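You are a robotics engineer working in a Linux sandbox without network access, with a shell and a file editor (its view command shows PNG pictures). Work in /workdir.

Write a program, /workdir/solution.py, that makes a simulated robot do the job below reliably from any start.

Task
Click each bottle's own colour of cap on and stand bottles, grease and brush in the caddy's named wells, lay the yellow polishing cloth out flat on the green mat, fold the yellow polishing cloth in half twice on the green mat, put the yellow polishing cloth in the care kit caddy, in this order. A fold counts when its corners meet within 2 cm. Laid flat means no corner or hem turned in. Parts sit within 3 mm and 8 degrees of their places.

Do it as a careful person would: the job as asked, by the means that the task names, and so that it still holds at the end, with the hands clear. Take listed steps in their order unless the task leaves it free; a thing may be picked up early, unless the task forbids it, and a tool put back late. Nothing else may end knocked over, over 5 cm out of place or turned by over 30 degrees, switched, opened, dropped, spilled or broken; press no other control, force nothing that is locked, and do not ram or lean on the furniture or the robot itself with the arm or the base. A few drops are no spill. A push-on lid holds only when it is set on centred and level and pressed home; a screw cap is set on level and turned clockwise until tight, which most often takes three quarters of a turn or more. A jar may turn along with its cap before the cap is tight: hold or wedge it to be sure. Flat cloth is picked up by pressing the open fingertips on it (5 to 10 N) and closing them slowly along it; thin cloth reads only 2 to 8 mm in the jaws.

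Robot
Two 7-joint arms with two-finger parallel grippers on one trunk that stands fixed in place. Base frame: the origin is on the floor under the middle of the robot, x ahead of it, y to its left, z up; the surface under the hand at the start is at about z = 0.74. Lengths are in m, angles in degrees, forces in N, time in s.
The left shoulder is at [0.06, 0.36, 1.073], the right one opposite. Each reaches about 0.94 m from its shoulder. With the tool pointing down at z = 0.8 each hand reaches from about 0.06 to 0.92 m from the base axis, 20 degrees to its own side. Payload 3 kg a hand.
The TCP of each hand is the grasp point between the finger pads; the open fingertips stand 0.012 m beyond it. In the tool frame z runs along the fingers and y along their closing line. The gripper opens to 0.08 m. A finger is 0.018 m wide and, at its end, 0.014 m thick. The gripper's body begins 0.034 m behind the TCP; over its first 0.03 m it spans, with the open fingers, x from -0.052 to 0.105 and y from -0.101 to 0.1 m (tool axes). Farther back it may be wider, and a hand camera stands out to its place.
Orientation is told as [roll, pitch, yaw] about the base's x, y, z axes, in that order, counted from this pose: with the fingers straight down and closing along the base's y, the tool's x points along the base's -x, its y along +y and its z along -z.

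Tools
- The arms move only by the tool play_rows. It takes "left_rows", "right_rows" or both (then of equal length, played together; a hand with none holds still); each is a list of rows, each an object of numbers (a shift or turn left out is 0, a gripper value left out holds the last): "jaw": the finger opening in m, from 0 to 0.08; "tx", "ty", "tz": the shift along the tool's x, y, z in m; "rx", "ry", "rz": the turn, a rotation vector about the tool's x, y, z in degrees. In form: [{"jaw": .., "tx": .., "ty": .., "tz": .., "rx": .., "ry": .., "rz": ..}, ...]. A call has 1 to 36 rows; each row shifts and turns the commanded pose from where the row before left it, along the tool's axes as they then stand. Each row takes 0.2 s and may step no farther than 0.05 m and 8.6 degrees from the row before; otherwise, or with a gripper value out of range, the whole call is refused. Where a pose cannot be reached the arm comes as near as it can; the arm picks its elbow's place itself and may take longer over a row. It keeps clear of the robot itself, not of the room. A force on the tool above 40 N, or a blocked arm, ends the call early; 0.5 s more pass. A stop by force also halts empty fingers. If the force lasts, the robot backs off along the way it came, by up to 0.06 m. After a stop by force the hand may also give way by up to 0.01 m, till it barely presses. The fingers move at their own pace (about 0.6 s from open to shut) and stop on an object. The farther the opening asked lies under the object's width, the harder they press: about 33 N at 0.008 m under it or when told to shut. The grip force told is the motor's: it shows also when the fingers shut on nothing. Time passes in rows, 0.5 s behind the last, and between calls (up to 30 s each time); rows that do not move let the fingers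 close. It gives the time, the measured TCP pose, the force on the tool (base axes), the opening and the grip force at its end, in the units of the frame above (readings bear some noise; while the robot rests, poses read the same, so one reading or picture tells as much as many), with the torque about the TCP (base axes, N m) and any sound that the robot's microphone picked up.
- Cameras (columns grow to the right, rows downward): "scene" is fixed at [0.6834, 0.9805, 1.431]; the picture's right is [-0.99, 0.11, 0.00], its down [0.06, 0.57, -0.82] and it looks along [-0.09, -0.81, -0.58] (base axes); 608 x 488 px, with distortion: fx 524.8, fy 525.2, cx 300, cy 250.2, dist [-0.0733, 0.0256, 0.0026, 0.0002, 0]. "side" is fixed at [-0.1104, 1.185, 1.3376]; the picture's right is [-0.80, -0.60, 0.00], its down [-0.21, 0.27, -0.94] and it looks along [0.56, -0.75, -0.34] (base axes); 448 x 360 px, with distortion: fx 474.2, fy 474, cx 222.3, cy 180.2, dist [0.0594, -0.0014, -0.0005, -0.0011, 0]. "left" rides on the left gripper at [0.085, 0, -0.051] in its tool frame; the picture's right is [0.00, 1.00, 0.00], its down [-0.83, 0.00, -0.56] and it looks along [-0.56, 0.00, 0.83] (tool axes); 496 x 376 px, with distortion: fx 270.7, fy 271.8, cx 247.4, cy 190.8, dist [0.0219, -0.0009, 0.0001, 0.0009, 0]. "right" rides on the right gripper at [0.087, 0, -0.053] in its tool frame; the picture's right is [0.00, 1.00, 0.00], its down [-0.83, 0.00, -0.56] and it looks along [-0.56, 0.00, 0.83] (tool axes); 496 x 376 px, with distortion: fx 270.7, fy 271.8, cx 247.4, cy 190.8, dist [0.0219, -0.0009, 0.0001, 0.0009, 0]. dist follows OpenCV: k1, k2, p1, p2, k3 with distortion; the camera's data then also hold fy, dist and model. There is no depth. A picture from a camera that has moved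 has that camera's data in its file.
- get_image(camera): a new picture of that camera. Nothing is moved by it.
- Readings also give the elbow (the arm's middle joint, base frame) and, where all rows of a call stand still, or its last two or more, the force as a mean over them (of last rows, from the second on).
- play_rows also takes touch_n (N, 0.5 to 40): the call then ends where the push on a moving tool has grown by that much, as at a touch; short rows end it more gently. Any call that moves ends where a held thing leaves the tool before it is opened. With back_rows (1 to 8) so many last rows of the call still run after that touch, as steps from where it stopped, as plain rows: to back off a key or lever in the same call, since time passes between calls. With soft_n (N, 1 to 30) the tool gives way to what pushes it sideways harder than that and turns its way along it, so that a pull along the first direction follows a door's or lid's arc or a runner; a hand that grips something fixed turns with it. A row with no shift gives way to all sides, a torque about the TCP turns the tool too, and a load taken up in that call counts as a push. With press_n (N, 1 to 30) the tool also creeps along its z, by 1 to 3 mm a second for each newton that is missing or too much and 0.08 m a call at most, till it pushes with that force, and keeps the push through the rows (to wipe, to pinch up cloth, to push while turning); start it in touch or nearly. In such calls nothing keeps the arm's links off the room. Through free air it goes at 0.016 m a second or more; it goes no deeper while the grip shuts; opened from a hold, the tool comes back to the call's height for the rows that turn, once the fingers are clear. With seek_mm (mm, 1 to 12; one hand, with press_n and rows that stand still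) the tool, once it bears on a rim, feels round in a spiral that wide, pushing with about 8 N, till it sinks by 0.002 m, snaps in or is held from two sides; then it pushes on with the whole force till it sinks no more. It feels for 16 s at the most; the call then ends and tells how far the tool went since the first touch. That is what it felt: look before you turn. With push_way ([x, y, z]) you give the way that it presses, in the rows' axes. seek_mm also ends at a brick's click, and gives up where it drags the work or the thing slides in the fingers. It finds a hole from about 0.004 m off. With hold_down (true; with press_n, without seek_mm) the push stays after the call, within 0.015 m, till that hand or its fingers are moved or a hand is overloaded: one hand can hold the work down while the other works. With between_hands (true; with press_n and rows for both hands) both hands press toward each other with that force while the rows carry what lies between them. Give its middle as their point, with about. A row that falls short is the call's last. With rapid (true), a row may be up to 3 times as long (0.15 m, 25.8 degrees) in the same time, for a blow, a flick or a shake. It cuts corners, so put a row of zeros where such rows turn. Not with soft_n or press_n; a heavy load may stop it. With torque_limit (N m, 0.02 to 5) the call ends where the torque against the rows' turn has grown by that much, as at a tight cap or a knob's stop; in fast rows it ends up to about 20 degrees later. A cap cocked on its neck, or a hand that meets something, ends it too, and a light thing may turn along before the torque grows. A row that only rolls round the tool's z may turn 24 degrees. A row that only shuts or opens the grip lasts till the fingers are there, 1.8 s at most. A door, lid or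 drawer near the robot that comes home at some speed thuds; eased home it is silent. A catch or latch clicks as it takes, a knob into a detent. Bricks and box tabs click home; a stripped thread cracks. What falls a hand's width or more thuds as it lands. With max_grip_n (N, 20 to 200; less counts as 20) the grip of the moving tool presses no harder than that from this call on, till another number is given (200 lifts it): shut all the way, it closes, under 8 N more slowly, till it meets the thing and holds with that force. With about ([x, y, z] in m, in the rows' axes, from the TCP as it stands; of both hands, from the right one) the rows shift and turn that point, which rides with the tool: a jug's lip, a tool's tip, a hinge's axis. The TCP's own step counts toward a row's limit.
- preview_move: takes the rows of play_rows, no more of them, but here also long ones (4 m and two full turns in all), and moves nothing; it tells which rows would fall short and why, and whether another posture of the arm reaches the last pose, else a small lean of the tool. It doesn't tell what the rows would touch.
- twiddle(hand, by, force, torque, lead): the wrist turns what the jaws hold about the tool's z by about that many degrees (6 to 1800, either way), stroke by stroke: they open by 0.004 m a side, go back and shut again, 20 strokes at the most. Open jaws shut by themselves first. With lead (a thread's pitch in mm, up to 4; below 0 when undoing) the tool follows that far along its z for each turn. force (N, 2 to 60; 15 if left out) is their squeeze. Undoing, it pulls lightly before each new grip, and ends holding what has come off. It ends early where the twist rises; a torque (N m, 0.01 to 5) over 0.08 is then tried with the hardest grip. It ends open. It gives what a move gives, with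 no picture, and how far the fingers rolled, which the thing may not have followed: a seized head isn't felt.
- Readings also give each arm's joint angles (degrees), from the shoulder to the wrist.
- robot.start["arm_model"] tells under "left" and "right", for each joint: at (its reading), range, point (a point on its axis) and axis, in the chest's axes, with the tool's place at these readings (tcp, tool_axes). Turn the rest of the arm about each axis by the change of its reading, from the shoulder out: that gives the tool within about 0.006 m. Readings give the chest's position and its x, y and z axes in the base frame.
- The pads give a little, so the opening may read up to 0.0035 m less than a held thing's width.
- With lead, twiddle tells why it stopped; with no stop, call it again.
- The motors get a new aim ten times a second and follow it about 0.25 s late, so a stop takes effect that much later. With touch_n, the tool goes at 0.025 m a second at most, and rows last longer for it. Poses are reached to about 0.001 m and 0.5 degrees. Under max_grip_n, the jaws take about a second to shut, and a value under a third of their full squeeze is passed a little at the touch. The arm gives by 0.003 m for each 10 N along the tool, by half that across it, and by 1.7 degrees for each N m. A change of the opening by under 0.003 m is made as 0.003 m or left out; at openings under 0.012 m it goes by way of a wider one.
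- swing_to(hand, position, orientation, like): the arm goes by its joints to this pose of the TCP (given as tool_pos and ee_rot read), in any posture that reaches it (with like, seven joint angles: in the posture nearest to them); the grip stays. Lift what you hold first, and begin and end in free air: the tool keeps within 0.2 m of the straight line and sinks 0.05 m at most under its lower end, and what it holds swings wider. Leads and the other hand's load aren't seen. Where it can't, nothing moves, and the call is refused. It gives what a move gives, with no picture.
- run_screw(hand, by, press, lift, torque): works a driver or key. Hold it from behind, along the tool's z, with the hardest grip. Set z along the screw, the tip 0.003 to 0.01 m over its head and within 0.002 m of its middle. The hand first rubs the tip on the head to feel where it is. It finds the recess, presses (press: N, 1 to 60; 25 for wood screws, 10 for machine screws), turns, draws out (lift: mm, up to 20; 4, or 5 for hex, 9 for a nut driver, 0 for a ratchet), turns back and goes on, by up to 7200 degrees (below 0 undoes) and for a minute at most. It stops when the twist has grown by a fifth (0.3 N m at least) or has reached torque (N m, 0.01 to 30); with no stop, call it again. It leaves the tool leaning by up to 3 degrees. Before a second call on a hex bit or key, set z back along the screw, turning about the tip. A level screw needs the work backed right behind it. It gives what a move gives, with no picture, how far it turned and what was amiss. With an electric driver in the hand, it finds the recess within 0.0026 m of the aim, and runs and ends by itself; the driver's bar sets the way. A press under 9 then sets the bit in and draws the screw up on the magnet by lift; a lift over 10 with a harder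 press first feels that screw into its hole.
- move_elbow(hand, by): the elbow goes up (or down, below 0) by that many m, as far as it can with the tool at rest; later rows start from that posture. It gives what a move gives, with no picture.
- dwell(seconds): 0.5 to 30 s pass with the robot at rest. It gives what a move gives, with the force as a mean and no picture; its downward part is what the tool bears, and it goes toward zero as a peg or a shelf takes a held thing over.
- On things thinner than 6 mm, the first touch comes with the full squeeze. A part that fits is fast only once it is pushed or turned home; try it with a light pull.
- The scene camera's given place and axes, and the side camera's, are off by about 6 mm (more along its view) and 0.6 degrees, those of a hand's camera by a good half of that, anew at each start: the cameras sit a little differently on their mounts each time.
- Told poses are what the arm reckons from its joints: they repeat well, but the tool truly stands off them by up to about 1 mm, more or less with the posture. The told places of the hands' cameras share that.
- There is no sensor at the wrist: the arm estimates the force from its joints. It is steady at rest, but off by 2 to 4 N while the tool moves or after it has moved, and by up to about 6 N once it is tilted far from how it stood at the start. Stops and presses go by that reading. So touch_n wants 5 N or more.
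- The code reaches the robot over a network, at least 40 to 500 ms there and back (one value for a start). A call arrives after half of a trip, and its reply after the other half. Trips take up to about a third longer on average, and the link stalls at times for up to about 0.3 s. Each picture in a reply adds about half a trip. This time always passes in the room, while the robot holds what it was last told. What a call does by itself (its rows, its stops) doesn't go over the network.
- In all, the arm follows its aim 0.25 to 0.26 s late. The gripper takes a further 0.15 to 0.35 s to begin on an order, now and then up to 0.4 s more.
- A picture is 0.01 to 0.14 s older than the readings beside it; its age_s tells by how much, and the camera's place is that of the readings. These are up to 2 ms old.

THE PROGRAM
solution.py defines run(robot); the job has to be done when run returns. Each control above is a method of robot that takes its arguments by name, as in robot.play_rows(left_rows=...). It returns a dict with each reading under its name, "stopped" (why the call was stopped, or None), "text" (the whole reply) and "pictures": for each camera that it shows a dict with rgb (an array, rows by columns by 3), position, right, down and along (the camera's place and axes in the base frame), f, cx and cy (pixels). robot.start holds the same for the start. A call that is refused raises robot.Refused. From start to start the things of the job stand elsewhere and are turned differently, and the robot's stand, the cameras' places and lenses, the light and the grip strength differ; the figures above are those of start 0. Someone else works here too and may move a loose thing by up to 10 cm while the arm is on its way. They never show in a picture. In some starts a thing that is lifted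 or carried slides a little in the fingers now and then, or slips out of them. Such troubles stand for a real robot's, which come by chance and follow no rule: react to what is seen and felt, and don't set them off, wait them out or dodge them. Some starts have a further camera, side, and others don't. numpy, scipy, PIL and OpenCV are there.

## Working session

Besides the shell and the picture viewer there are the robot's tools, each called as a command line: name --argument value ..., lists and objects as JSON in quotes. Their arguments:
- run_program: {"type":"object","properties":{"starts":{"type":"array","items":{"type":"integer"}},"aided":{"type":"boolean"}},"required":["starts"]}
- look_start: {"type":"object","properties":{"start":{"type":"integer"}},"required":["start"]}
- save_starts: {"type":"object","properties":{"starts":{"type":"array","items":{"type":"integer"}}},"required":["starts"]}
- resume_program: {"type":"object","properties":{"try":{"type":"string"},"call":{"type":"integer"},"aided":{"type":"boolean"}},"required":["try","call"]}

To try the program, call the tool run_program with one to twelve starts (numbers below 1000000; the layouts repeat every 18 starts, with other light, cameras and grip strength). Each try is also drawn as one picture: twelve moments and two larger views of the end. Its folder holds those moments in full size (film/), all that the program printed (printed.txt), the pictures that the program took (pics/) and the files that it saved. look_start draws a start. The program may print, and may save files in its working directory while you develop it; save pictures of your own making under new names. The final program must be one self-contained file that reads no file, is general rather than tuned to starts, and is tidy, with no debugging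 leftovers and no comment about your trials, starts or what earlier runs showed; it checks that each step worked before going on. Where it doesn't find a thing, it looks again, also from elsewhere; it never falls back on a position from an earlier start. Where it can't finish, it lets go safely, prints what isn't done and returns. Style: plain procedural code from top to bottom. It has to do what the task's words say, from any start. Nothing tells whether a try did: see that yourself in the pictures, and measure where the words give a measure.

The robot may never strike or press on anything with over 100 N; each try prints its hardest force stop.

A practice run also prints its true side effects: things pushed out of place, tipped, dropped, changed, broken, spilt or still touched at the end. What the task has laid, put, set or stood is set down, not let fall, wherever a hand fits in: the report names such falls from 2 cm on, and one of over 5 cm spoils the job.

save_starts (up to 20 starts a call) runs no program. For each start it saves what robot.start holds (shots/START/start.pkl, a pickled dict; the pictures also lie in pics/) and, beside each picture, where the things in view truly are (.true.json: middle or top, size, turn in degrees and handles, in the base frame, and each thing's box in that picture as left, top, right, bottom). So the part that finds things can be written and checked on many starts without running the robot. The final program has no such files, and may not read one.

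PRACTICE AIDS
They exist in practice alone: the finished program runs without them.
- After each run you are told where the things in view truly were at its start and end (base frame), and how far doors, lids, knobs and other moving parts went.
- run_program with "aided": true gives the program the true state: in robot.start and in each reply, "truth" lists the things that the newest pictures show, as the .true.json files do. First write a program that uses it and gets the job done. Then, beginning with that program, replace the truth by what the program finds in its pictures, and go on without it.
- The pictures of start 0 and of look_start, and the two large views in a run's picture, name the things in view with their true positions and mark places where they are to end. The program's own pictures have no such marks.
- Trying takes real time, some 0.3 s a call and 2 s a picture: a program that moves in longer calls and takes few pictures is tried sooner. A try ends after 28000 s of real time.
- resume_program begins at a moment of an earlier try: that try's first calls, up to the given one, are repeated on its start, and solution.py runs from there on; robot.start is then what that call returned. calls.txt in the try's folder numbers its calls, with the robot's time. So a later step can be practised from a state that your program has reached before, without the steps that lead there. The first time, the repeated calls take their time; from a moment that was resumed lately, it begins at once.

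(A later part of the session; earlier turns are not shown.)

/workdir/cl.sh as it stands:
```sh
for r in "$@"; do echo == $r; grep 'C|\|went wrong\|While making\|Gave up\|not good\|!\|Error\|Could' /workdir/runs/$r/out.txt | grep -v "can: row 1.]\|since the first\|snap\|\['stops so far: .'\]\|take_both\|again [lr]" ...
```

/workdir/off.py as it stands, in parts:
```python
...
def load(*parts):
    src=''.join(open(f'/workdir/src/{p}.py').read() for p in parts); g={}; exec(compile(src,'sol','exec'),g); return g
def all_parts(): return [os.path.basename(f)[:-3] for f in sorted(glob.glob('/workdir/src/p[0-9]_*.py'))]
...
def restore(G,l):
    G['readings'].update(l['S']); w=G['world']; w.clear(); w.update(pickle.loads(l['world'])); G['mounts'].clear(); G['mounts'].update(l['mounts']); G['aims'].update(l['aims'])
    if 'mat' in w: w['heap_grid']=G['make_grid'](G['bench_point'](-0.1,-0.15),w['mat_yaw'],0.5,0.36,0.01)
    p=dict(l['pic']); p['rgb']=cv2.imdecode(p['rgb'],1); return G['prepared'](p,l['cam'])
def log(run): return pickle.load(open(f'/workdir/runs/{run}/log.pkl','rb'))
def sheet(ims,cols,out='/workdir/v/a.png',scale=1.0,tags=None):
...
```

resume_program --try "055_start19" --call 266 --aided true

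```text
start 19: the program ran to its end; ended at 605 s after 51 calls; force stops 0; side effects: polish cloth is still touched; picture: runs/059_start19/film.png
truly, at the start (base frame, m): oil bottle middle [0.608, 0.11, 0.784], turned -133.0 degrees; wash bottle middle [0.654, 0.0, 0.789], turned 94.0 degrees; grease tub middle [0.544, 0.149, 0.759], turned -122.0 degrees; chain brush middle [0.477, 0.229, 0.758], turned -60.0 degrees; bottle cap middle [0.408, 0.288, 0.75], turned -146.0 degrees; bottle cap middle [0.438, 0.323, 0.75], turned 42.0 degrees; yellow polishing cloth middle [0.632, -0.114, 0.755], its own corners [[0.617, -0.138, 0.741], [0.556, -0.068, 0.741], [0.617, -0.172, 0.759], [0.7, -0.228, 0.741]], 28% lying open; green mat top [0.709, 0.38, 0.742], turned 135.0 degrees; care kit caddy top [0.377, 0.121, 0.744], turned -135.0 degrees; care kit caddy middle [0.408, 0.09, 0.751], turned -135.0 degrees; orange t-shirt middle [0.799, 0.089, 0.762], its own corners (two of the hem, then the upper outer ends) [[0.818, 0.141, 0.743], [0.8, 0.082, 0.742], [0.732, 0.11, 0.741], [0.911, 0.039, 0.741]], the middle of its top edge [0.792, 0.032, 0.742], 22% lying open
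truly, at the end (base frame, m): oil bottle middle [0.523, 0.07, 0.788], turned -131.0 degrees; wash bottle middle [0.493, 0.04, 0.793], turned 109.0 degrees; grease tub middle [0.461, 0.006, 0.763], turned -164.0 degrees; chain brush middle [0.429, -0.026, 0.762], turned -134.0 degrees; bottle cap middle [0.523, 0.07, 0.826], turned -171.0 degrees; bottle cap middle [0.493, 0.04, 0.836], turned 56.0 degrees; yellow polishing cloth middle [0.554, 0.25, 0.745], its own corners [[0.564, 0.352, 0.743], [0.646, 0.153, 0.743], [0.49, 0.272, 0.741], [0.407, 0.365, 0.74]], 64% lying open; green mat top [0.709, 0.38, 0.742], turned 135.0 degrees; care kit caddy top [0.377, 0.121, 0.744], turned -135.0 degrees; orange t-shirt middle [0.799, 0.089, 0.762], its own corners (two of the hem, then the upper outer ends) [[0.818, 0.141, 0.743], [0.8, 0.082, 0.742], [0.732, 0.11, 0.741], [0.911, 0.039, 0.741]], the middle of its top edge [0.792, 0.032, 0.742], 22% lying open; care kit caddy middle [0.408, 0.09, 0.751], turned -135.0 degrees
 File "<string>", line 3, in <module>
  File "solution.py", line 1800, in report
    look(cam); C,_=true_cloth(); ax=np.array([heading(world['spines'][-1]),heading(world['spines'][-1]+90)])
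                                                      ~~~~~~~~~~~~~~~^^^^
IndexError: list index out of range
```

```bash
cd /workdir; r=$(ls runs | tail -1); W=200 bash cl.sh $r; cat > t43.py <<'E'
# all hand pictures of a run but the second looks: t43.py RUN cols scale
from off import *
import sys
G=load(*all_parts()); globals().update(G)
run=[r for r in os.listdir('runs') if r.startswith(sys.argv[1])][-1]; L=log(run); ims=[];tags=[]
for k,l in enumerate(L):
    if l['cam']!='scene' and l['by'][-3:].count('pinch')<2 and k>=int(sys.argv[4] if len(sys.argv)>4 else 1) and 'search' not in l['by']:
        v=restore(G,l); ims.append(v['rgb']); tags.append('%d %s'%(k,l['cam']))
sheet(ims[:15],int(sys.argv[2]),tags=tags,scale=float(sys.argv[3]))
E
python3 t43.py ${r:0:3} 5 0.64
```

```text
== 059_start19
see #0 t515 open 0.51 area 0.54 286x143 gaps [10, 274, 277, 271, 275, 7]
pinch #5 l w3.7  r w11.1 
hang #8 w [3.7, 11.1] [[5, 35, -156], [-9, 78, -122], [20, 59, -136], [16, 31, -157]]
down #11 w [3.7, 11.1] [[-132, 37, -23], [-109, 77, -23], [-92, 67, -24], [-128, 33, -23]]
folded #12 [[0, 0, 1], [38, 48, 2], [38, 30, 1], [3, -6, 2]] gaps [61, 48, 7, 18, 65, 50]
see #13 t568 open 0.30 area 0.32 169x168 gaps [61, 48, 7, 18, 65, 50]
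The fold is not good enough; the cloth is spread out again.
lay_by_corner
pinch #16 r w2.2 c1[7, -22, 31]
IndexError: list index out of range
```

View /workdir/v/a.png

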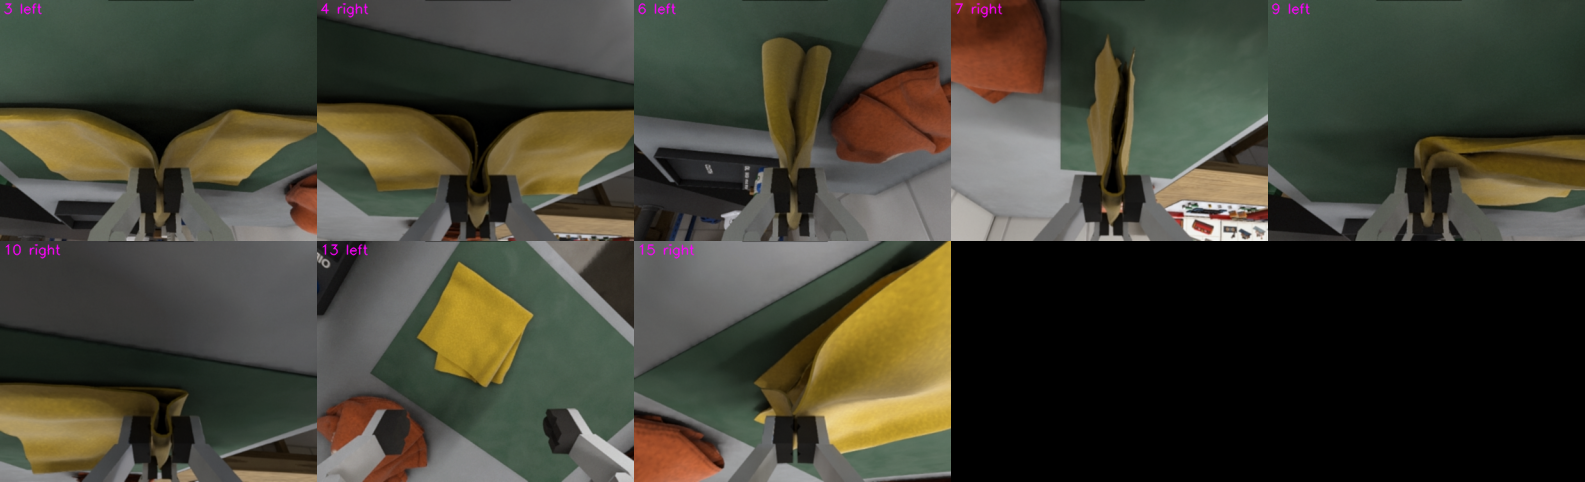

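```bash
cd /workdir && wc -l src/p*.py src/dev.py && cat src/p0_head.py
```

```text
   88 src/p0_head.py
  324 src/p1_motion.py
  417 src/p2_vision.py
  331 src/p3_parts.py
  464 src/p4_cloth.py
   84 src/p5_run.py
  114 src/dev.py
 1822 total
"""Packs a bicycle care kit: caps the bottles, fills the caddy, then spreads, folds and stows the cloth.

A pose is [x, y, z, yaw, lean_x, lean_y]: the TCP, the turn about the fingers, and the level
direction in which the fingers lean, with the lean in degrees as its length.
"""
import itertools

import cv2
import numpy as np
from scipy.optimize import least_squares
from scipy.spatial.transform import Rotation

HANDS = ('left', 'right')
OTHER = {'left': 'right', 'right': 'left'}
TABLE = 0.74
MAT_TOP = TABLE + 0.002
CLOTH_LEVEL = MAT_TOP + 0.003
TRAVEL_Z, CARRY_Z = TABLE + 0.16, TABLE + 0.22

# The robot: link lengths, and the hand as boxes (x, y and z limits in tool axes).
UPPER_ARM, FOREARM, WRIST_OFFSET, HAND_LENGTH = 0.3266, 0.3928, 0.088, 0.207
REACH = 0.703
TIP = 0.012
FINGERS_DOWN = np.diag([-1.0, 1.0, -1.0])
CAMERA_AT, SIGHT_LINE = np.array([0.086, 0.0, -0.052]), np.array([-0.42, 0.0, 0.907])
HAND_BOXES = np.array([[[-0.035, 0.035], [-0.102, 0.102], [-0.11, -0.034]],
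                       [[-0.053, 0.0], [-0.03, 0.03], [-0.11, -0.034]],
                       [[0.0, 0.106], [-0.025, 0.025], [-0.11, -0.036]],
                       [[-0.06, 0.06], [-0.06, 0.06], [-0.28, -0.11]]])

# The things of the job. A label is its u, v and z on the caddy, its length and its breadth.
MAT_SIZE = np.array([0.44, 0.325])
CADDY_SIZE, CADDY_TOP, CADDY_FLOOR = np.array([0.18, 0.268]), TABLE + 0.022, TABLE + 0.004
LABELS = np.array([[0.0697, -0.0529, CADDY_TOP, 0.0238, 0.0106], [0.0251, -0.0529, CADDY_TOP, 0.0374, 0.0093],
                   [-0.0217, -0.0527, CADDY_TOP, 0.0373, 0.0072], [-0.0665, -0.0526, CADDY_TOP, 0.0371, 0.0084],
                   [-0.0006, 0.0452, CADDY_FLOOR, 0.051, 0.011]])
WELLS = {'brush': (-0.0669, -0.0944), 'grease': (-0.0221, -0.0946), 'wash': (0.0248, -0.0948), 'oil': (0.0678, -0.095)}
TRAY = (0.0, 0.044)
BOTTLES = ('oil', 'wash')
CAP_RADIUS, CAP_HEIGHT = 0.0095, 0.02
CAP_SECTIONS = [(True, [(0.0, CAP_RADIUS), (CAP_HEIGHT, CAP_RADIUS)])]
PARTS = {
    'oil': {'colour': 'blue', 'seat': 0.072, 'sections': [
        (True, [(0.0, 0.0145), (0.027, 0.0145)]), (False, [(0.027, 0.0145), (0.052, 0.0145)]),
        (True, [(0.052, 0.0145), (0.064, 0.0145), (0.072, 0.007)]), (False, [(0.072, 0.006), (0.078, 0.006), (0.088, 0.002)])]},
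    'wash': {'colour': 'green', 'seat': 0.082, 'sections': [
        (True, [(0.0, 0.0175), (0.028, 0.0175)]), (False, [(0.028, 0.0175), (0.061, 0.0175)]),
        (True, [(0.061, 0.0175), (0.074, 0.0175), (0.082, 0.007)]), (False, [(0.082, 0.006), (0.088, 0.006), (0.098, 0.002)])]},
    'oil cap': {'colour': 'blue', 'sections': CAP_SECTIONS},
    'wash cap': {'colour': 'green', 'sections': CAP_SECTIONS},
    'brush': {'colour': 'wood', 'sections': [(False, [(0.0, 0.01), (0.02, 0.01)]), (True, [(0.02, 0.01), (0.036, 0.01)])]},
    'grease': {'colour': 'light', 'sections': [(False, [(0.0, 0.02), (0.038, 0.02)]), (True, [(0.038, 0.02)])]}}

# Places to look at on the bench (u, v), and from how far.
LOOKOUTS = ((-0.3, 0.04, 0.38), (-0.29, -0.26, 0.38), (-0.08, -0.05, 0.38), (-0.45, -0.3, 0.3), (-0.45, 0.02, 0.3),
            (-0.27, -0.15, 0.26), (-0.27, 0.08, 0.26), (-0.27, -0.36, 0.26), (0.05, 0.0, 0.38))
CLOTH_LOOKOUTS = ((-0.42, -0.3), (-0.08, 0.0), (-0.3, 0.0), (0.1, 0.0), (-0.2, -0.3))

# The length of the cloth's side.
SIDE = 0.27
# How the cloth is pinched: at a corner, along the line of its first and second fold, and by its last fold. For each the opening,
# how far in from the cloth's edge and then along the closing line, the push, and the least that it reads in the jaws.
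PINCHES = {'corner': {'jaw': 0.038, 'inset': 0.0105, 'depth': 0.019, 'press': 8, 'least': 0.001},
           'single': {'jaw': 0.044, 'inset': 0.012, 'depth': 0.0, 'press': 8, 'least': 0.001},
           'double': {'jaw': 0.05, 'inset': 0.016, 'depth': 0.0, 'press': 6, 'least': 0.001},
           'rim': {'jaw': 0.05, 'inset': 0.016, 'depth': 0.0, 'press': 6, 'least': 0.001},
           'spine': {'jaw': 0.06, 'inset': 0.028, 'depth': 0.0, 'press': 10, 'least': 0.002}}
# The ways of the hands, as pairs of how far along and how high. They lay the cloth out about 0: from in front of
# the bench by one hand or by two, or else from over the bench. Then they fold it along a line at 0, and stow it about 0.
KITE_PATH = np.array([(-0.22, 0.42), (-0.23, 0.3), (-0.23, 0.12), (-0.16, 0.05), (0.14, 0.028)])
EDGE_PATH = np.array([(-0.22, 0.29), (-0.22, 0.12), (-0.16, 0.05), (0.08, 0.035), (0.11, 0.02)])
OPEN_PATH = np.array([(-0.2, 0.3), (-0.2, 0.265), (-0.12, 0.24), (-0.04, 0.19), (0.04, 0.11), (0.09, 0.04), (0.11, 0.02)])
FOLD_PATH = np.array([(0.0, 0.06), (-0.03, 0.165), (-0.11, 0.16), (-0.035, 0.11), (0.025, 0.075), (0.04, 0.025)])
STOW_PATH = ((-0.09, 0.2), (-0.09, 0.15), (0.01, 0.05), (0.025, 0.03))
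CROWD = 0.01
OFF_MIDDLE = {'single': 0.0, 'double': 0.0}

TRIES, CLOTH_STEPS = 5, 30

robot = None
readings = {}      # the newest value of every reading
aims = {}          # hand -> the pose it was last sent to
mounts = {}        # hand -> correction of its camera's place and turn
world = {}         # what has been found on the bench


class Trouble(Exception):
    """A step did not go as planned; the caller looks again and retries."""
```

```bash
cd /workdir && sed -n 1,420p src/p4_cloth.py
```

```text
# ---------------------------------------------------------------- pinching the cloth

def strong_hand():
    """The hand that reaches more of the mat."""
    return min(HANDS, key=lambda hand: distance(world['mat'], shoulder(hand)))


def see_cloth(span=0.4):
    """Looks at the whole cloth with a free hand's camera, from farther and from elsewhere if need be."""
    hands = [hand for hand in HANDS if hand not in world['pinched']]
    for count, place in enumerate([None] * 3 + [place for lookout in CLOTH_LOOKOUTS for place in (lookout, None)]):
        try:
            view = look_at(bench_point(*place) if place else at_height(world['cloth'], TABLE), span + 0.04 * (count % 3), hands)
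        except Trouble as trouble:
            print(f'Could not look for the cloth from one place: {trouble}.')
            continue
        note_heaps(view)
        for hand in world['pinched']:
            view = hiding(view, box_corners(aims[hand], hand_boxes(0.0)))
        cloth = find_cloth(view)
        if cloth and cloth['area'] > 0.006:
            world['cloth'], world['eye'] = cloth['middle'], view['at']
            if cloth['whole'] or world['pinched']:
                return cloth
    raise Trouble('the cloth is not to be seen')


def brushing(places, height):
    """How deep the ends of a hand's body would dip into the T-shirt at some places, with the TCP at a height over the bench."""
    heights = cv2.dilate(world['heaps']['orange'], disc(2))
    cells = np.clip(np.round(grid_cells(world['heap_grid'], places)).astype(int), 0, np.array(heights.shape[::-1]) - 1)
    return np.maximum(heights[cells[..., 1], cells[..., 0]] - height - 0.03, 0)


def pinch_options(hand, spot, closing, slack):
    """The costs and poses of a hand that pinches a spot on the cloth's edge, closing along a way or within some slack of it."""
    if distance(spot['at'], shoulder(hand)) > 0.9:
        return []
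    points, inward, how, options = clutter('yellow', 'orange'), angle_of(spot['inward']), PINCHES[spot['kind']], []
    for turn in range(-slack, slack + 1, 15):
        askew = wrap(closing + turn - inward, 180)
        way, bias = heading(inward + askew), np.clip(askew, -45, 45) * (spot['kind'] == 'corner')
        point = spot['at'] + how['inset'] * heading(inward - 0.5 * bias) + how['depth'] * way
        cost = abs(turn) / 20 + max(abs(askew) - 50, 0) / 10 + 40 * brushing(point + np.outer([-0.1, 0.1], way), TIP).max()
        if all(on_bare_bench(place) for place in point + np.outer([-0.5, 0, 0.5], how['jaw'] * way)):
            options += [(cost + more, pose) for more, pose in poses_at(
                hand, at_height(point, floor_at(point) + TIP), closing + turn + np.array([-90, 90]), how['jaw'], points, range(-30, 31, 6))
                        if pose[4:] @ spot['inward'] > how.get('lean', -90)]
    return options


def on_bare_bench(place):
    """Whether a fingertip at a place has the bench under it, and can't catch the caddy."""
    return on_bench(place, 0.006) and (np.abs(caddy_coords(place)) > CADDY_SIZE / 2 + 0.016).any()


def pair_options(left, right, slack):
    """The costs and poses of both hands pinching a spot each, their pads in one line and their cameras best outside."""
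    line, options = unit(right['at'] - left['at']), []
    for hand, spot, inward in zip(HANDS, (left, right), (line, -line)):
        own = [(cost + 1.5 * (heading(pose[3]) @ inward < 0), pose) for cost, pose in pinch_options(hand, spot, angle_of(line) + 90, slack)]
        options.append(sorted(own, key=lambda option: option[0])[:12 if slack else None])
    pairs = [(a[0] + b[0] + crowding(poses), poses) for a, b in itertools.product(*options) for poses in [{'left': a[1], 'right': b[1]}]]
    return sorted((pair for pair in pairs if np.isfinite(pair[0])), key=lambda pair: pair[0])[:30]


def crowding(poses):
    gap = arms_gap(poses)
    return 200 * max(0.033 - gap, 0) if gap > CROWD else np.inf


def closing_rows(pose, spot):
    """Rows that shut the fingers. At the last fold the inner one stays put: it pins all layers, and the outer one sweeps them up."""
    if spot['kind'] != 'spine':
        return [{'jaw': 0.0}, {}]
    side, openings = np.sign(tool_axes(pose)[:2, 1] @ spot['inward']), np.append(np.linspace(PINCHES['spine']['jaw'], 0.013, 8), 0.0)
    return [{'jaw': float(after), 'ty': float(side * min(before - after, 0.008) / 2)} for before, after in zip(openings, openings[1:])] + [{}] * 4


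def pinch(poses, spots):
    """Brings one or both hands over their spots, looks again where those lie, presses on them and shuts the fingers."""
    starts = {}
    for hand in sorted(poses, key=lambda hand: hand == strong_hand()):
        pose, spot, how = poses[hand], spots[hand], PINCHES[spots[hand]['kind']]
        above = shifted(pose, dz=0.1)
        aside = shifted(above, *0.07 * unit((pose - aims[OTHER[hand]])[:2]))
        travel(hand, aside if world['pinched'] and can_reach(hand, aside) else above, jaw=how['jaw'])
        world['pinched'].add(hand)
        move(hand, above)
        shift = spot_again(look(hand), spot, world['eye']) - spot['at']
        pose = shifted(pose, *(shift if spot['kind'] == 'corner' else shift @ spot['inward'] * spot['inward']))
        starts[hand] = shifted(pose, *-0.012 * tool_axes(pose)[:, 2])
    move_hands({hand: [shifted(pose, dz=0.03)] for hand, pose in starts.items()}, step=0.015)
    move_hands({hand: [pose] for hand, pose in starts.items()}, step=0.005, touch_n=12)
    rows = {hand + '_rows': [{}] * 7 + closing_rows(poses[hand], spots[hand]) for hand in poses}
    stopped = call('play_rows', **rows, press_n=how['press'], max_grip_n=20)['stopped']
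    aims.update({hand: measured_pose(hand) for hand in poses})
    if stopped:
        raise Trouble(stopped)
    check_pinches(poses)
    move_hands({hand: [shifted(aims[hand], dz=0.04)] for hand in poses}, step=0.02, rest=1)
    check_pinches(poses, how['least'])


def check_pinches(hands=HANDS, least=0.001):
    if any(width(hand) < least for hand in hands):
        raise Trouble('the fingers do not hold the cloth')


def farthest(hand, forward):
    """The pose that a hand comes to if it goes as much of a level way forward as it can."""
    poses = [lifted(hand, shifted(aims[hand], *share * np.array(forward)), 0.0) for share in (1.0, 0.8, 0.6, 0.4, 0.2)]
    return next((pose for pose in poses if can_reach(hand, pose) and room_gap(pose) > 0.002), aims[hand])


def release(*hands, forward=(0.0, 0.0)):
    """Opens the fingers and draws the hands back, after going some way forward: the rear finger then smooths the pinched edge out."""
    make_way(hands[0], [lifted(hands[0], aims[hands[0]], TRAVEL_Z)])
    swept = {hand: farthest(hand, forward) for hand in hands}
    move_hands({hand: [farthest(hand, 0.008 * unit(np.array(forward)))] for hand in hands}, jaw=0.018, rest=2)
    clear = {hand: shifted(pose, *-0.05 * tool_axes(pose)[:, 2]) for hand, pose in swept.items()}
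    move_hands({hand: [swept[hand], clear[hand], lifted(hand, clear[hand], TRAVEL_Z)] for hand in hands}, step=0.012)
    world['pinched'] -= set(hands)


def put_cloth_down():
    """After a mishap: lays what still hangs from the hands on the bench and lets go of it."""
    holders = [hand for hand in world['pinched'] if PINCHES['corner']['least'] <= width(hand) < 0.02]
    if any(aims[hand][2] > MAT_TOP + 0.07 or not on_bench(aims[hand], 0.0) for hand in holders):
        keeper = 'right' if 'right' in holders else 'left'
        if OTHER[keeper] in world['pinched']:
            release(OTHER[keeper])
        drag_by_one(keeper)
    elif holders:
        move_hands({hand: [make_pose(at_height(aims[hand], min(aims[hand][2], floor_at(aims[hand][:2]) + 0.025)), aims[hand][3], aims[hand][4:])]
                    for hand in holders}, step=0.015)
    if world['pinched']:
        release(*world['pinched'])


# ---------------------------------------------------------------- laying the cloth

def drag_by_one(hand):
    """Hangs the cloth from one hand in front of the bench and drags it up over the edge. It trails out as a kite."""
    places = [bench_point(0.0, -along, MAT_TOP + up) for along, up in KITE_PATH]
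    lanes = [max(u for u in np.arange(-0.4, -0.159, 0.005) if distance(place + bench_point(u, 0.0) - bench_point(0.0, 0.0), shoulder('right')) < reach)
             for place, reach in zip(places, (0.77, 0.81, 0.83, 0.83, 0.79))]
    points, options = clutter('yellow', 'orange'), []
    for yaw in yaw_choices(hand, bench_point(-0.2, 0.0), world['mat_yaw'], 15):
        path = [reaching(hand, bench_point(u, -along, MAT_TOP + up), yaw) for u, (along, up) in zip(lanes, KITE_PATH)]
        cost = abs(wrap(yaw - world['mat_yaw'] - 15, 180)) / 20 + abs(yaw - bearing(hand, path[-1])) / 100
        options.append((cost + strain(hand, list(np.linspace(path[-2], path[-1], 8)) + path, points), path))
    if not cheapest(options):
        raise Trouble('the hand has no way to lay the cloth')
    path = [reaching(hand, at_height(aims[hand], MAT_TOP + KITE_PATH[0, 1] + 0.04), aims[hand][3]), *cheapest(options)[1]]
    make_way(hand, path)
    move(hand, *path[:2], step=0.03, rest=1)
    check_pinches([hand])
    move(hand, *path[2:4], step=0.025)
    move(hand, *path[4:], step=0.018)
    world['cloth'], world['leading'] = (path[-1][:2] + path[-2][:2]) / 2, [path[-1][:2]]
    check_pinches([hand])


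def station(sweep, along, up):
    """The poses of both hands at one place of a sweep.

    A sweep has a base point and a way to go, the line from the left hand to the right one and their span,
    and for each hand a grip: its yaw off that line, and how far its fingers lean toward the other hand.
    """
    middle, line = sweep['base'] + along * heading(sweep['way']), heading(sweep['line'])
    return {hand: reaching(hand, at_height(middle + side * sweep['span'] / 2 * line, MAT_TOP + up),
                           sweep['line'] + sweep[hand][0], -side * sweep[hand][1] * line) for hand, side in zip(HANDS, (-1, 1))}


def sweep_of(poses):
    """The sweep on which two hands stand."""
    line = wrap(angle_of(poses['right'] - poses['left']) + 90) - 90
    return {'base': (poses['left'] + poses['right'])[:2] / 2, 'way': 0.0, 'line': line, 'span': distance(poses['left'], poses['right']),
            **{hand: np.array([poses[hand][3] - line, -side * poses[hand][4:] @ heading(line)]) for hand, side in zip(HANDS, (-1, 1))}}


def strain(hand, poses, points):
    """What it costs a hand to pass through some poses of a sweep."""
    free = all(can_reach(hand, pose) and room_gap(pose, 0.03, points) > 0.002 and wrist_clears(hand, pose, points) for pose in poses)
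    return max(np.linalg.norm(pose[4:]) for pose in poses) / 20 if free else np.inf


def edge_sketches(span, skew):
    """Sweeps that drag the cloth up over the bench's front edge, the right hand leading by some skew; each with a cost."""
    end, line = bench_point(0.012 - MAT_SIZE[0] / 2, -EDGE_PATH[-1, 0])[:2], wrap(world['mat_yaw'] + skew - 90) - 90
    for slant in (0, 8, 16):
        way = world['mat_yaw'] - 90 + slant
        yield slant / 8, {'base': end - span / 2 * heading(line) - EDGE_PATH[-1, 0] * heading(way), 'way': way, 'line': line, 'span': span}


def open_sketches(span, places, ground):
    """For each line and way, the cost and the sweep whose base suits the arms best, with a stretch of its way lying on the mat."""
    bases = make_grid(bench_point(-0.08, 0.0), world['mat_yaw'], 0.15, 0.15, 0.006).reshape(-1, 2)
    natural = angle_of(sum(heading(bearing(hand, bench_point(-0.1, 0.0))) for hand in HANDS)) - 90
    for line, side in itertools.product(natural + wrap(world['mat_yaw'] + np.arange(0, 360, 10) - natural), (90, -90)):
        way, across = heading(line + side), heading(line)
        patch = bases[:, None] + [along * way + aside * (span / 2 + 0.01) * across for along in ground for aside in (-1, 1)]
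        costs = 300 * np.maximum(np.abs(bench_coords(patch)) + 0.006 - MAT_SIZE / 2, 0).max(axis=(1, 2))
        for hand, aside in zip(HANDS, (-1, 1)):
            spots = bases[:, None] + np.outer(places[:, 0], way) + aside * span / 2 * across
            far = np.linalg.norm(spots - shoulder(hand)[:2], axis=2).max(axis=1)
            costs += far + 25 * np.maximum(far - 0.79, 0) + 1000 * np.maximum(far - 0.885, 0)
            costs += 40 * np.maximum(*(brushing(spots + end * way, places[:, 1]).max(axis=1) for end in (-0.1, 0.1)))
        if abs(line - natural) < 80:
            yield costs.min(), {'base': bases[costs.argmin()], 'way': line + side, 'line': line, 'span': span}


def plan_sweep(sketches, places):
    """The best of some sketched sweeps, with the grips in which the arms pass its places (along, up); None if they can't."""
    points, now, plans = clutter('yellow', 'orange'), sweep_of(aims) if world['pinched'] else None, []
    for cost, sketch in sorted(sketches, key=lambda sketch: sketch[0])[:14]:
        grips = []
        for hand in HANDS:
            options = []
            for grip in itertools.product(range(-360, 541, 180), (0, 6, 12, 18, 24)):
                poses = [station({**sketch, 'left': grip, 'right': grip}, *place)[hand] for place in places] \
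                    if -230 < (sketch['line'] + grip[0] - bearing(hand, sketch['base'])) * (1 if hand == 'left' else -1) < 135 else []
                if poses and np.isfinite(strain(hand, poses, points)):
                    change = np.abs(grip - now[hand]) @ [1 / 20, 1 / 60] if now else grip[1] / 20
                    options.append((change + strain(hand, poses, points), np.array(grip, float), poses))
            grips.append(options)
        for left, right in itertools.product(*grips):
            crowded = max(crowding({'left': a, 'right': b}) for a, b in zip(left[2], right[2])) / (3 if now else 1)
            turn = abs(sketch['line'] - now['line']) / 60 if now else 0
            plans.append((cost + left[0] + right[0] + crowded + turn, {**sketch, 'left': left[1], 'right': right[1]}))
    return cheapest(plans) and cheapest(plans)[1]


def follow(stations, **options):
    move_hands({hand: [poses[hand] for poses in stations] for hand in HANDS}, **options)
    check_pinches()


def lay_by_two(skew=0.0):
    """Hangs the cloth from both hands and drags it out on the mat, over the bench's edge if the arms can do that."""
    now, path = sweep_of(aims), EDGE_PATH
    sweep = plan_sweep(edge_sketches(now['span'], skew), path)
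    if sweep is None:
        path = OPEN_PATH
        sweep = plan_sweep(open_sketches(now['span'], path[[0, -1]], (-SIDE / 2, SIDE / 2)), path[[0, -1]])
    if sweep is None:
        raise Trouble('the arms have no way to lay the cloth')
    goal = {**sweep, 'base': sweep['base'] + path[0, 0] * heading(sweep['way']), 'way': 0.0}
    follow([station({key: now[key] + share * (goal[key] - now[key]) for key in now}, 0.0, up * path[0, 1])
            for share, up in ((0.1, 0.4), (0.25, 0.7), (0.45, 0.95), (0.6, 1.0), (0.8, 1.0), (1.0, 1.0))], step=0.025, rest=2)
    follow([station(sweep, *place) for place in path[1:]], step=0.018)
    world['cloth'], world['leading'] = sweep['base'], [aims[hand][:2] for hand in HANDS]
    release(*HANDS, forward=0.04 * heading(sweep['way']))


# ---------------------------------------------------------------- spreading the cloth

def lies_flat(cloth):
    """Whether the cloth is a full square with four sharp corners, all of it on the mat."""
    tips = np.array([tip['at'] for tip in box_tips(cloth)])
    sharp = all(any(corner['quality'] > 0.2 and distance(corner['at'], tip) < 0.008 for corner in cloth['corners']) for tip in tips)
    full = np.linalg.norm(tips - np.roll(tips, 1, axis=0), axis=1).min() > SIDE - 0.006 and cloth['area'] > SIDE ** 2
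    return sharp and full and (np.abs(bench_coords(cloth['outline'])) < MAT_SIZE / 2 + 0.008).all()


def just_held(corner):
    return any(distance(corner['at'], place) < 0.06 for place in world['leading'])


def whole_hems(cloth):
    """The pairs of tips that look like the two ends of a hem, each with its flaws; those that were just held count as flawed."""
    hems = [(hem_flaws(cloth, *ends), ends) for ends in itertools.permutations([corner for corner in cloth['corners'] if corner['quality'] > 0.25], 2)]
    return [(flaws + 2 * sum(map(just_held, ends)), ends) for flaws, ends in hems if flaws < 5]


def lay_by_hem(cloth):
    """Lays the cloth out by the two corners of a hem. Tells whether it shows one that the hands can take."""
    best = cheapest((flaws + cost / 3, poses, {'left': left, 'right': right}) for flaws, ends in whole_hems(cloth)
                    for left, right in (ends, ends[::-1]) for cost, poses in pair_options(left, right, 30))
    if best:
        pinch(*best[1:])
        lay_by_two()
    return bool(best)


def lay_by_corner(cloth):
    """Takes the tip that is likeliest to be a corner and drags the cloth out by it. The right hand keeps its hold."""
    best = cheapest((cost / 6 - 3 * corner['quality'] - 10 * distance(corner['at'], cloth['middle']) + 2 * just_held(corner) + (hand == 'left'),
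                     hand, pose, corner) for corner in cloth['corners'] for hand in HANDS
                    for cost, pose in pinch_options(hand, corner, angle_of(corner['inward']), 75))
    if best is None:
        raise Trouble('no hand can get at the cloth')
    _, hand, pose, corner = best
    pinch({hand: pose}, {hand: corner})
    drag_by_one(hand)
    if hand == 'left':
        release(hand)


def lay_by_side(cloth):
    """While the right hand holds the kite's head, takes one of its side tips and lays it out by both: that frees a whole hem."""
    held, options = aims['right'][:2], []
    for side in () if whole_hems(cloth) else (90, -90):
        outward = heading(angle_of(cloth['middle'] - held) + side)
        tip = tip_of(cloth['outline'], held, outward, 0.34)
        corner = {'kind': 'corner', 'at': tip, 'inward': -outward}
        options += [(cost + crowding({'left': pose, 'right': aims['right']}) - 30 * (tip - held) @ outward, pose, corner)
                    for cost, pose in pinch_options('left', corner, angle_of(tip - held) + 90, 45) if distance(tip, held) > SIDE - 0.035]
    if cheapest(options):
        _, pose, corner = cheapest(options)
        pinch({'left': pose}, {'left': corner})
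        lay_by_two(20.0)
    else:
        release('right')


def spread(cloth):
    """Takes one step toward a flat cloth. A hem that didn't open the cloth out isn't tried again."""
    fruitless = world['by hem'] and cloth['area'] < 0.75 * SIDE ** 2
    world['by hem'] = False
    if world['pinched']:
        lay_by_side(cloth)
    elif not fruitless and lay_by_hem(cloth):
        world['by hem'] = True
    else:
        lay_by_corner(cloth)


# ---------------------------------------------------------------- folding and stowing the cloth

def is_folded(cloth, folds):
    """Whether the outline is the full rectangle that so many good folds leave."""
    _, _, length, breadth = rectangle(cloth['outline'])
    return abs(length - SIDE / folds - 0.012) < 0.022 and abs(breadth - SIDE / 2 - 0.008) < 0.018 and cloth['area'] > 0.84 * length * breadth


def fold_lines(cloth):
    """The ways to fold the cloth: each as the spots for the left and the right hand, and to which side they lay it down.

    The first fold runs a little off the middle, so that its lower half shows a rim by which to lift both halves.
    """
    tips, kind = [tip['at'] for tip in box_tips(cloth)], 'double' if world['spines'] else 'single'
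    for first, side in itertools.product((1, 3) if world['spines'] else range(4), (90, -90)):
        spots = {}
        for hand, k, sign in zip(HANDS, (first, first - 2), (1, -1)):
            inward = heading(angle_of(tips[(k + 1) % 4] - tips[k]) + 90)
            middle = (tips[(k + 1) % 4] + tips[k]) / 2 - OFF_MIDDLE[kind] * heading(angle_of(sign * inward) + side)
            spots[hand] = {'kind': 'rim' if world['spines'] and inward @ heading(world['spines'][0]) > 0 else kind,
                           'at': tip_of(cloth['outline'], middle, -inward, 0.04, 2.0), 'inward': inward}
        yield spots, side


def folding_sweep(poses, side):
    """The sweep on which two hands lay the cloth down to one side, once they have pinched it."""
    sweep = sweep_of(poses)
    return {**sweep, 'way': sweep['line'] + side, 'span': sweep['span'] + 0.002}


def folding_cost(sweep, points):
    stations = [station(sweep, *place) for place in FOLD_PATH[[2, -1]]]
    return sum(strain(hand, [poses[hand] for poses in stations], points) for hand in HANDS) + max(map(crowding, stations))


def fold(cloth):
    """Lifts the cloth by its middle line, so that both halves hang together, and lays it down. Tells whether the hands can do that."""
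    points = clutter('yellow', 'orange')
    best = cheapest((cost + folding_cost(folding_sweep(poses, side), points), side, poses, spots)
                    for spots, side in fold_lines(cloth) for cost, poses in pair_options(spots['left'], spots['right'], 0))
    if best:
        pinch(*best[2:])
        lay_folded(folding_sweep(aims, best[1]))
    return bool(best)


def lay_folded(sweep):
    follow([station(sweep, *place) for place in FOLD_PATH[:3]], step=0.012, rest=3)
    follow([station(sweep, *place) for place in FOLD_PATH[3:]], step=0.01)
    release(*HANDS, forward=0.025 * heading(sweep['way']))
    world['cloth'], world['spines'] = sweep['base'], world['spines'] + [sweep['way']]


def turn_strip(cloth):
    """Presses the open fingers on the once folded cloth and slides it to where both hands can fold it again."""
    hand, places = strong_hand(), np.array([(0.0, TIP), *FOLD_PATH[[2, -1]]])
    sweep = plan_sweep(open_sketches(SIDE / 2 - 0.025, places, (-SIDE / 2, SIDE / 2)), places)
    if sweep is None:
        raise Trouble('the arms have no way to fold the cloth again')
    here, along, _, _ = rectangle(cloth['outline'])
    there, points = sweep['base'], clutter('yellow', 'orange')
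    starts, ends = (poses_at(hand, at_height(place, MAT_TOP + TIP), [yaw - 90, yaw + 90], 0.08, points)
                    for place, yaw in ((here, along), (there, sweep['way'])))
    best = cheapest((a[0] + b[0] + abs(a[1][3] - b[1][3]) / 20, a[1], b[1]) for a, b in itertools.product(starts, ends))
    if best is None:
        raise Trouble('no hand can turn the cloth')
    _, start, end = best
    make_way(hand, [start, end])
    travel(hand, shifted(start, dz=0.05), jaw=0.08)
    move(hand, shifted(start, dz=0.01), step=0.015)
    call('play_rows', **{hand + '_rows': [{}] * 7}, press_n=7)
    aims[hand] = measured_pose(hand)
    move(hand, make_pose(at_height(end, aims[hand][2]), end[3]), step=0.006, turn=4, press_n=7)
    move(hand, shifted(end, dz=0.06), step=0.02)
    world['cloth'], world['spines'] = there, [world['spines'][0] + end[3] - start[3]]


def stow_cloth(cloth):
    """Takes the folded cloth by its last fold and lays it in the caddy's tray."""
    hand = strong_hand()
    middle, yaw, _, _ = rectangle(cloth['outline'])
    across, outward = (heading(spine + wrap(yaw - spine, 90)) for spine in world['spines'])
    offsets = cloth['outline'] - middle
    spine = {'kind': 'spine', 'at': middle + (offsets[np.abs(offsets @ across) < 0.015] @ outward).max() * outward, 'inward': -outward}
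    best = cheapest(pinch_options(hand, spine, angle_of(outward), 0))
    if best is None:
        raise Trouble('the hand cannot get at the folded cloth')
    search('caddy')
    pinch({hand: best[1]}, {hand: spine})
```

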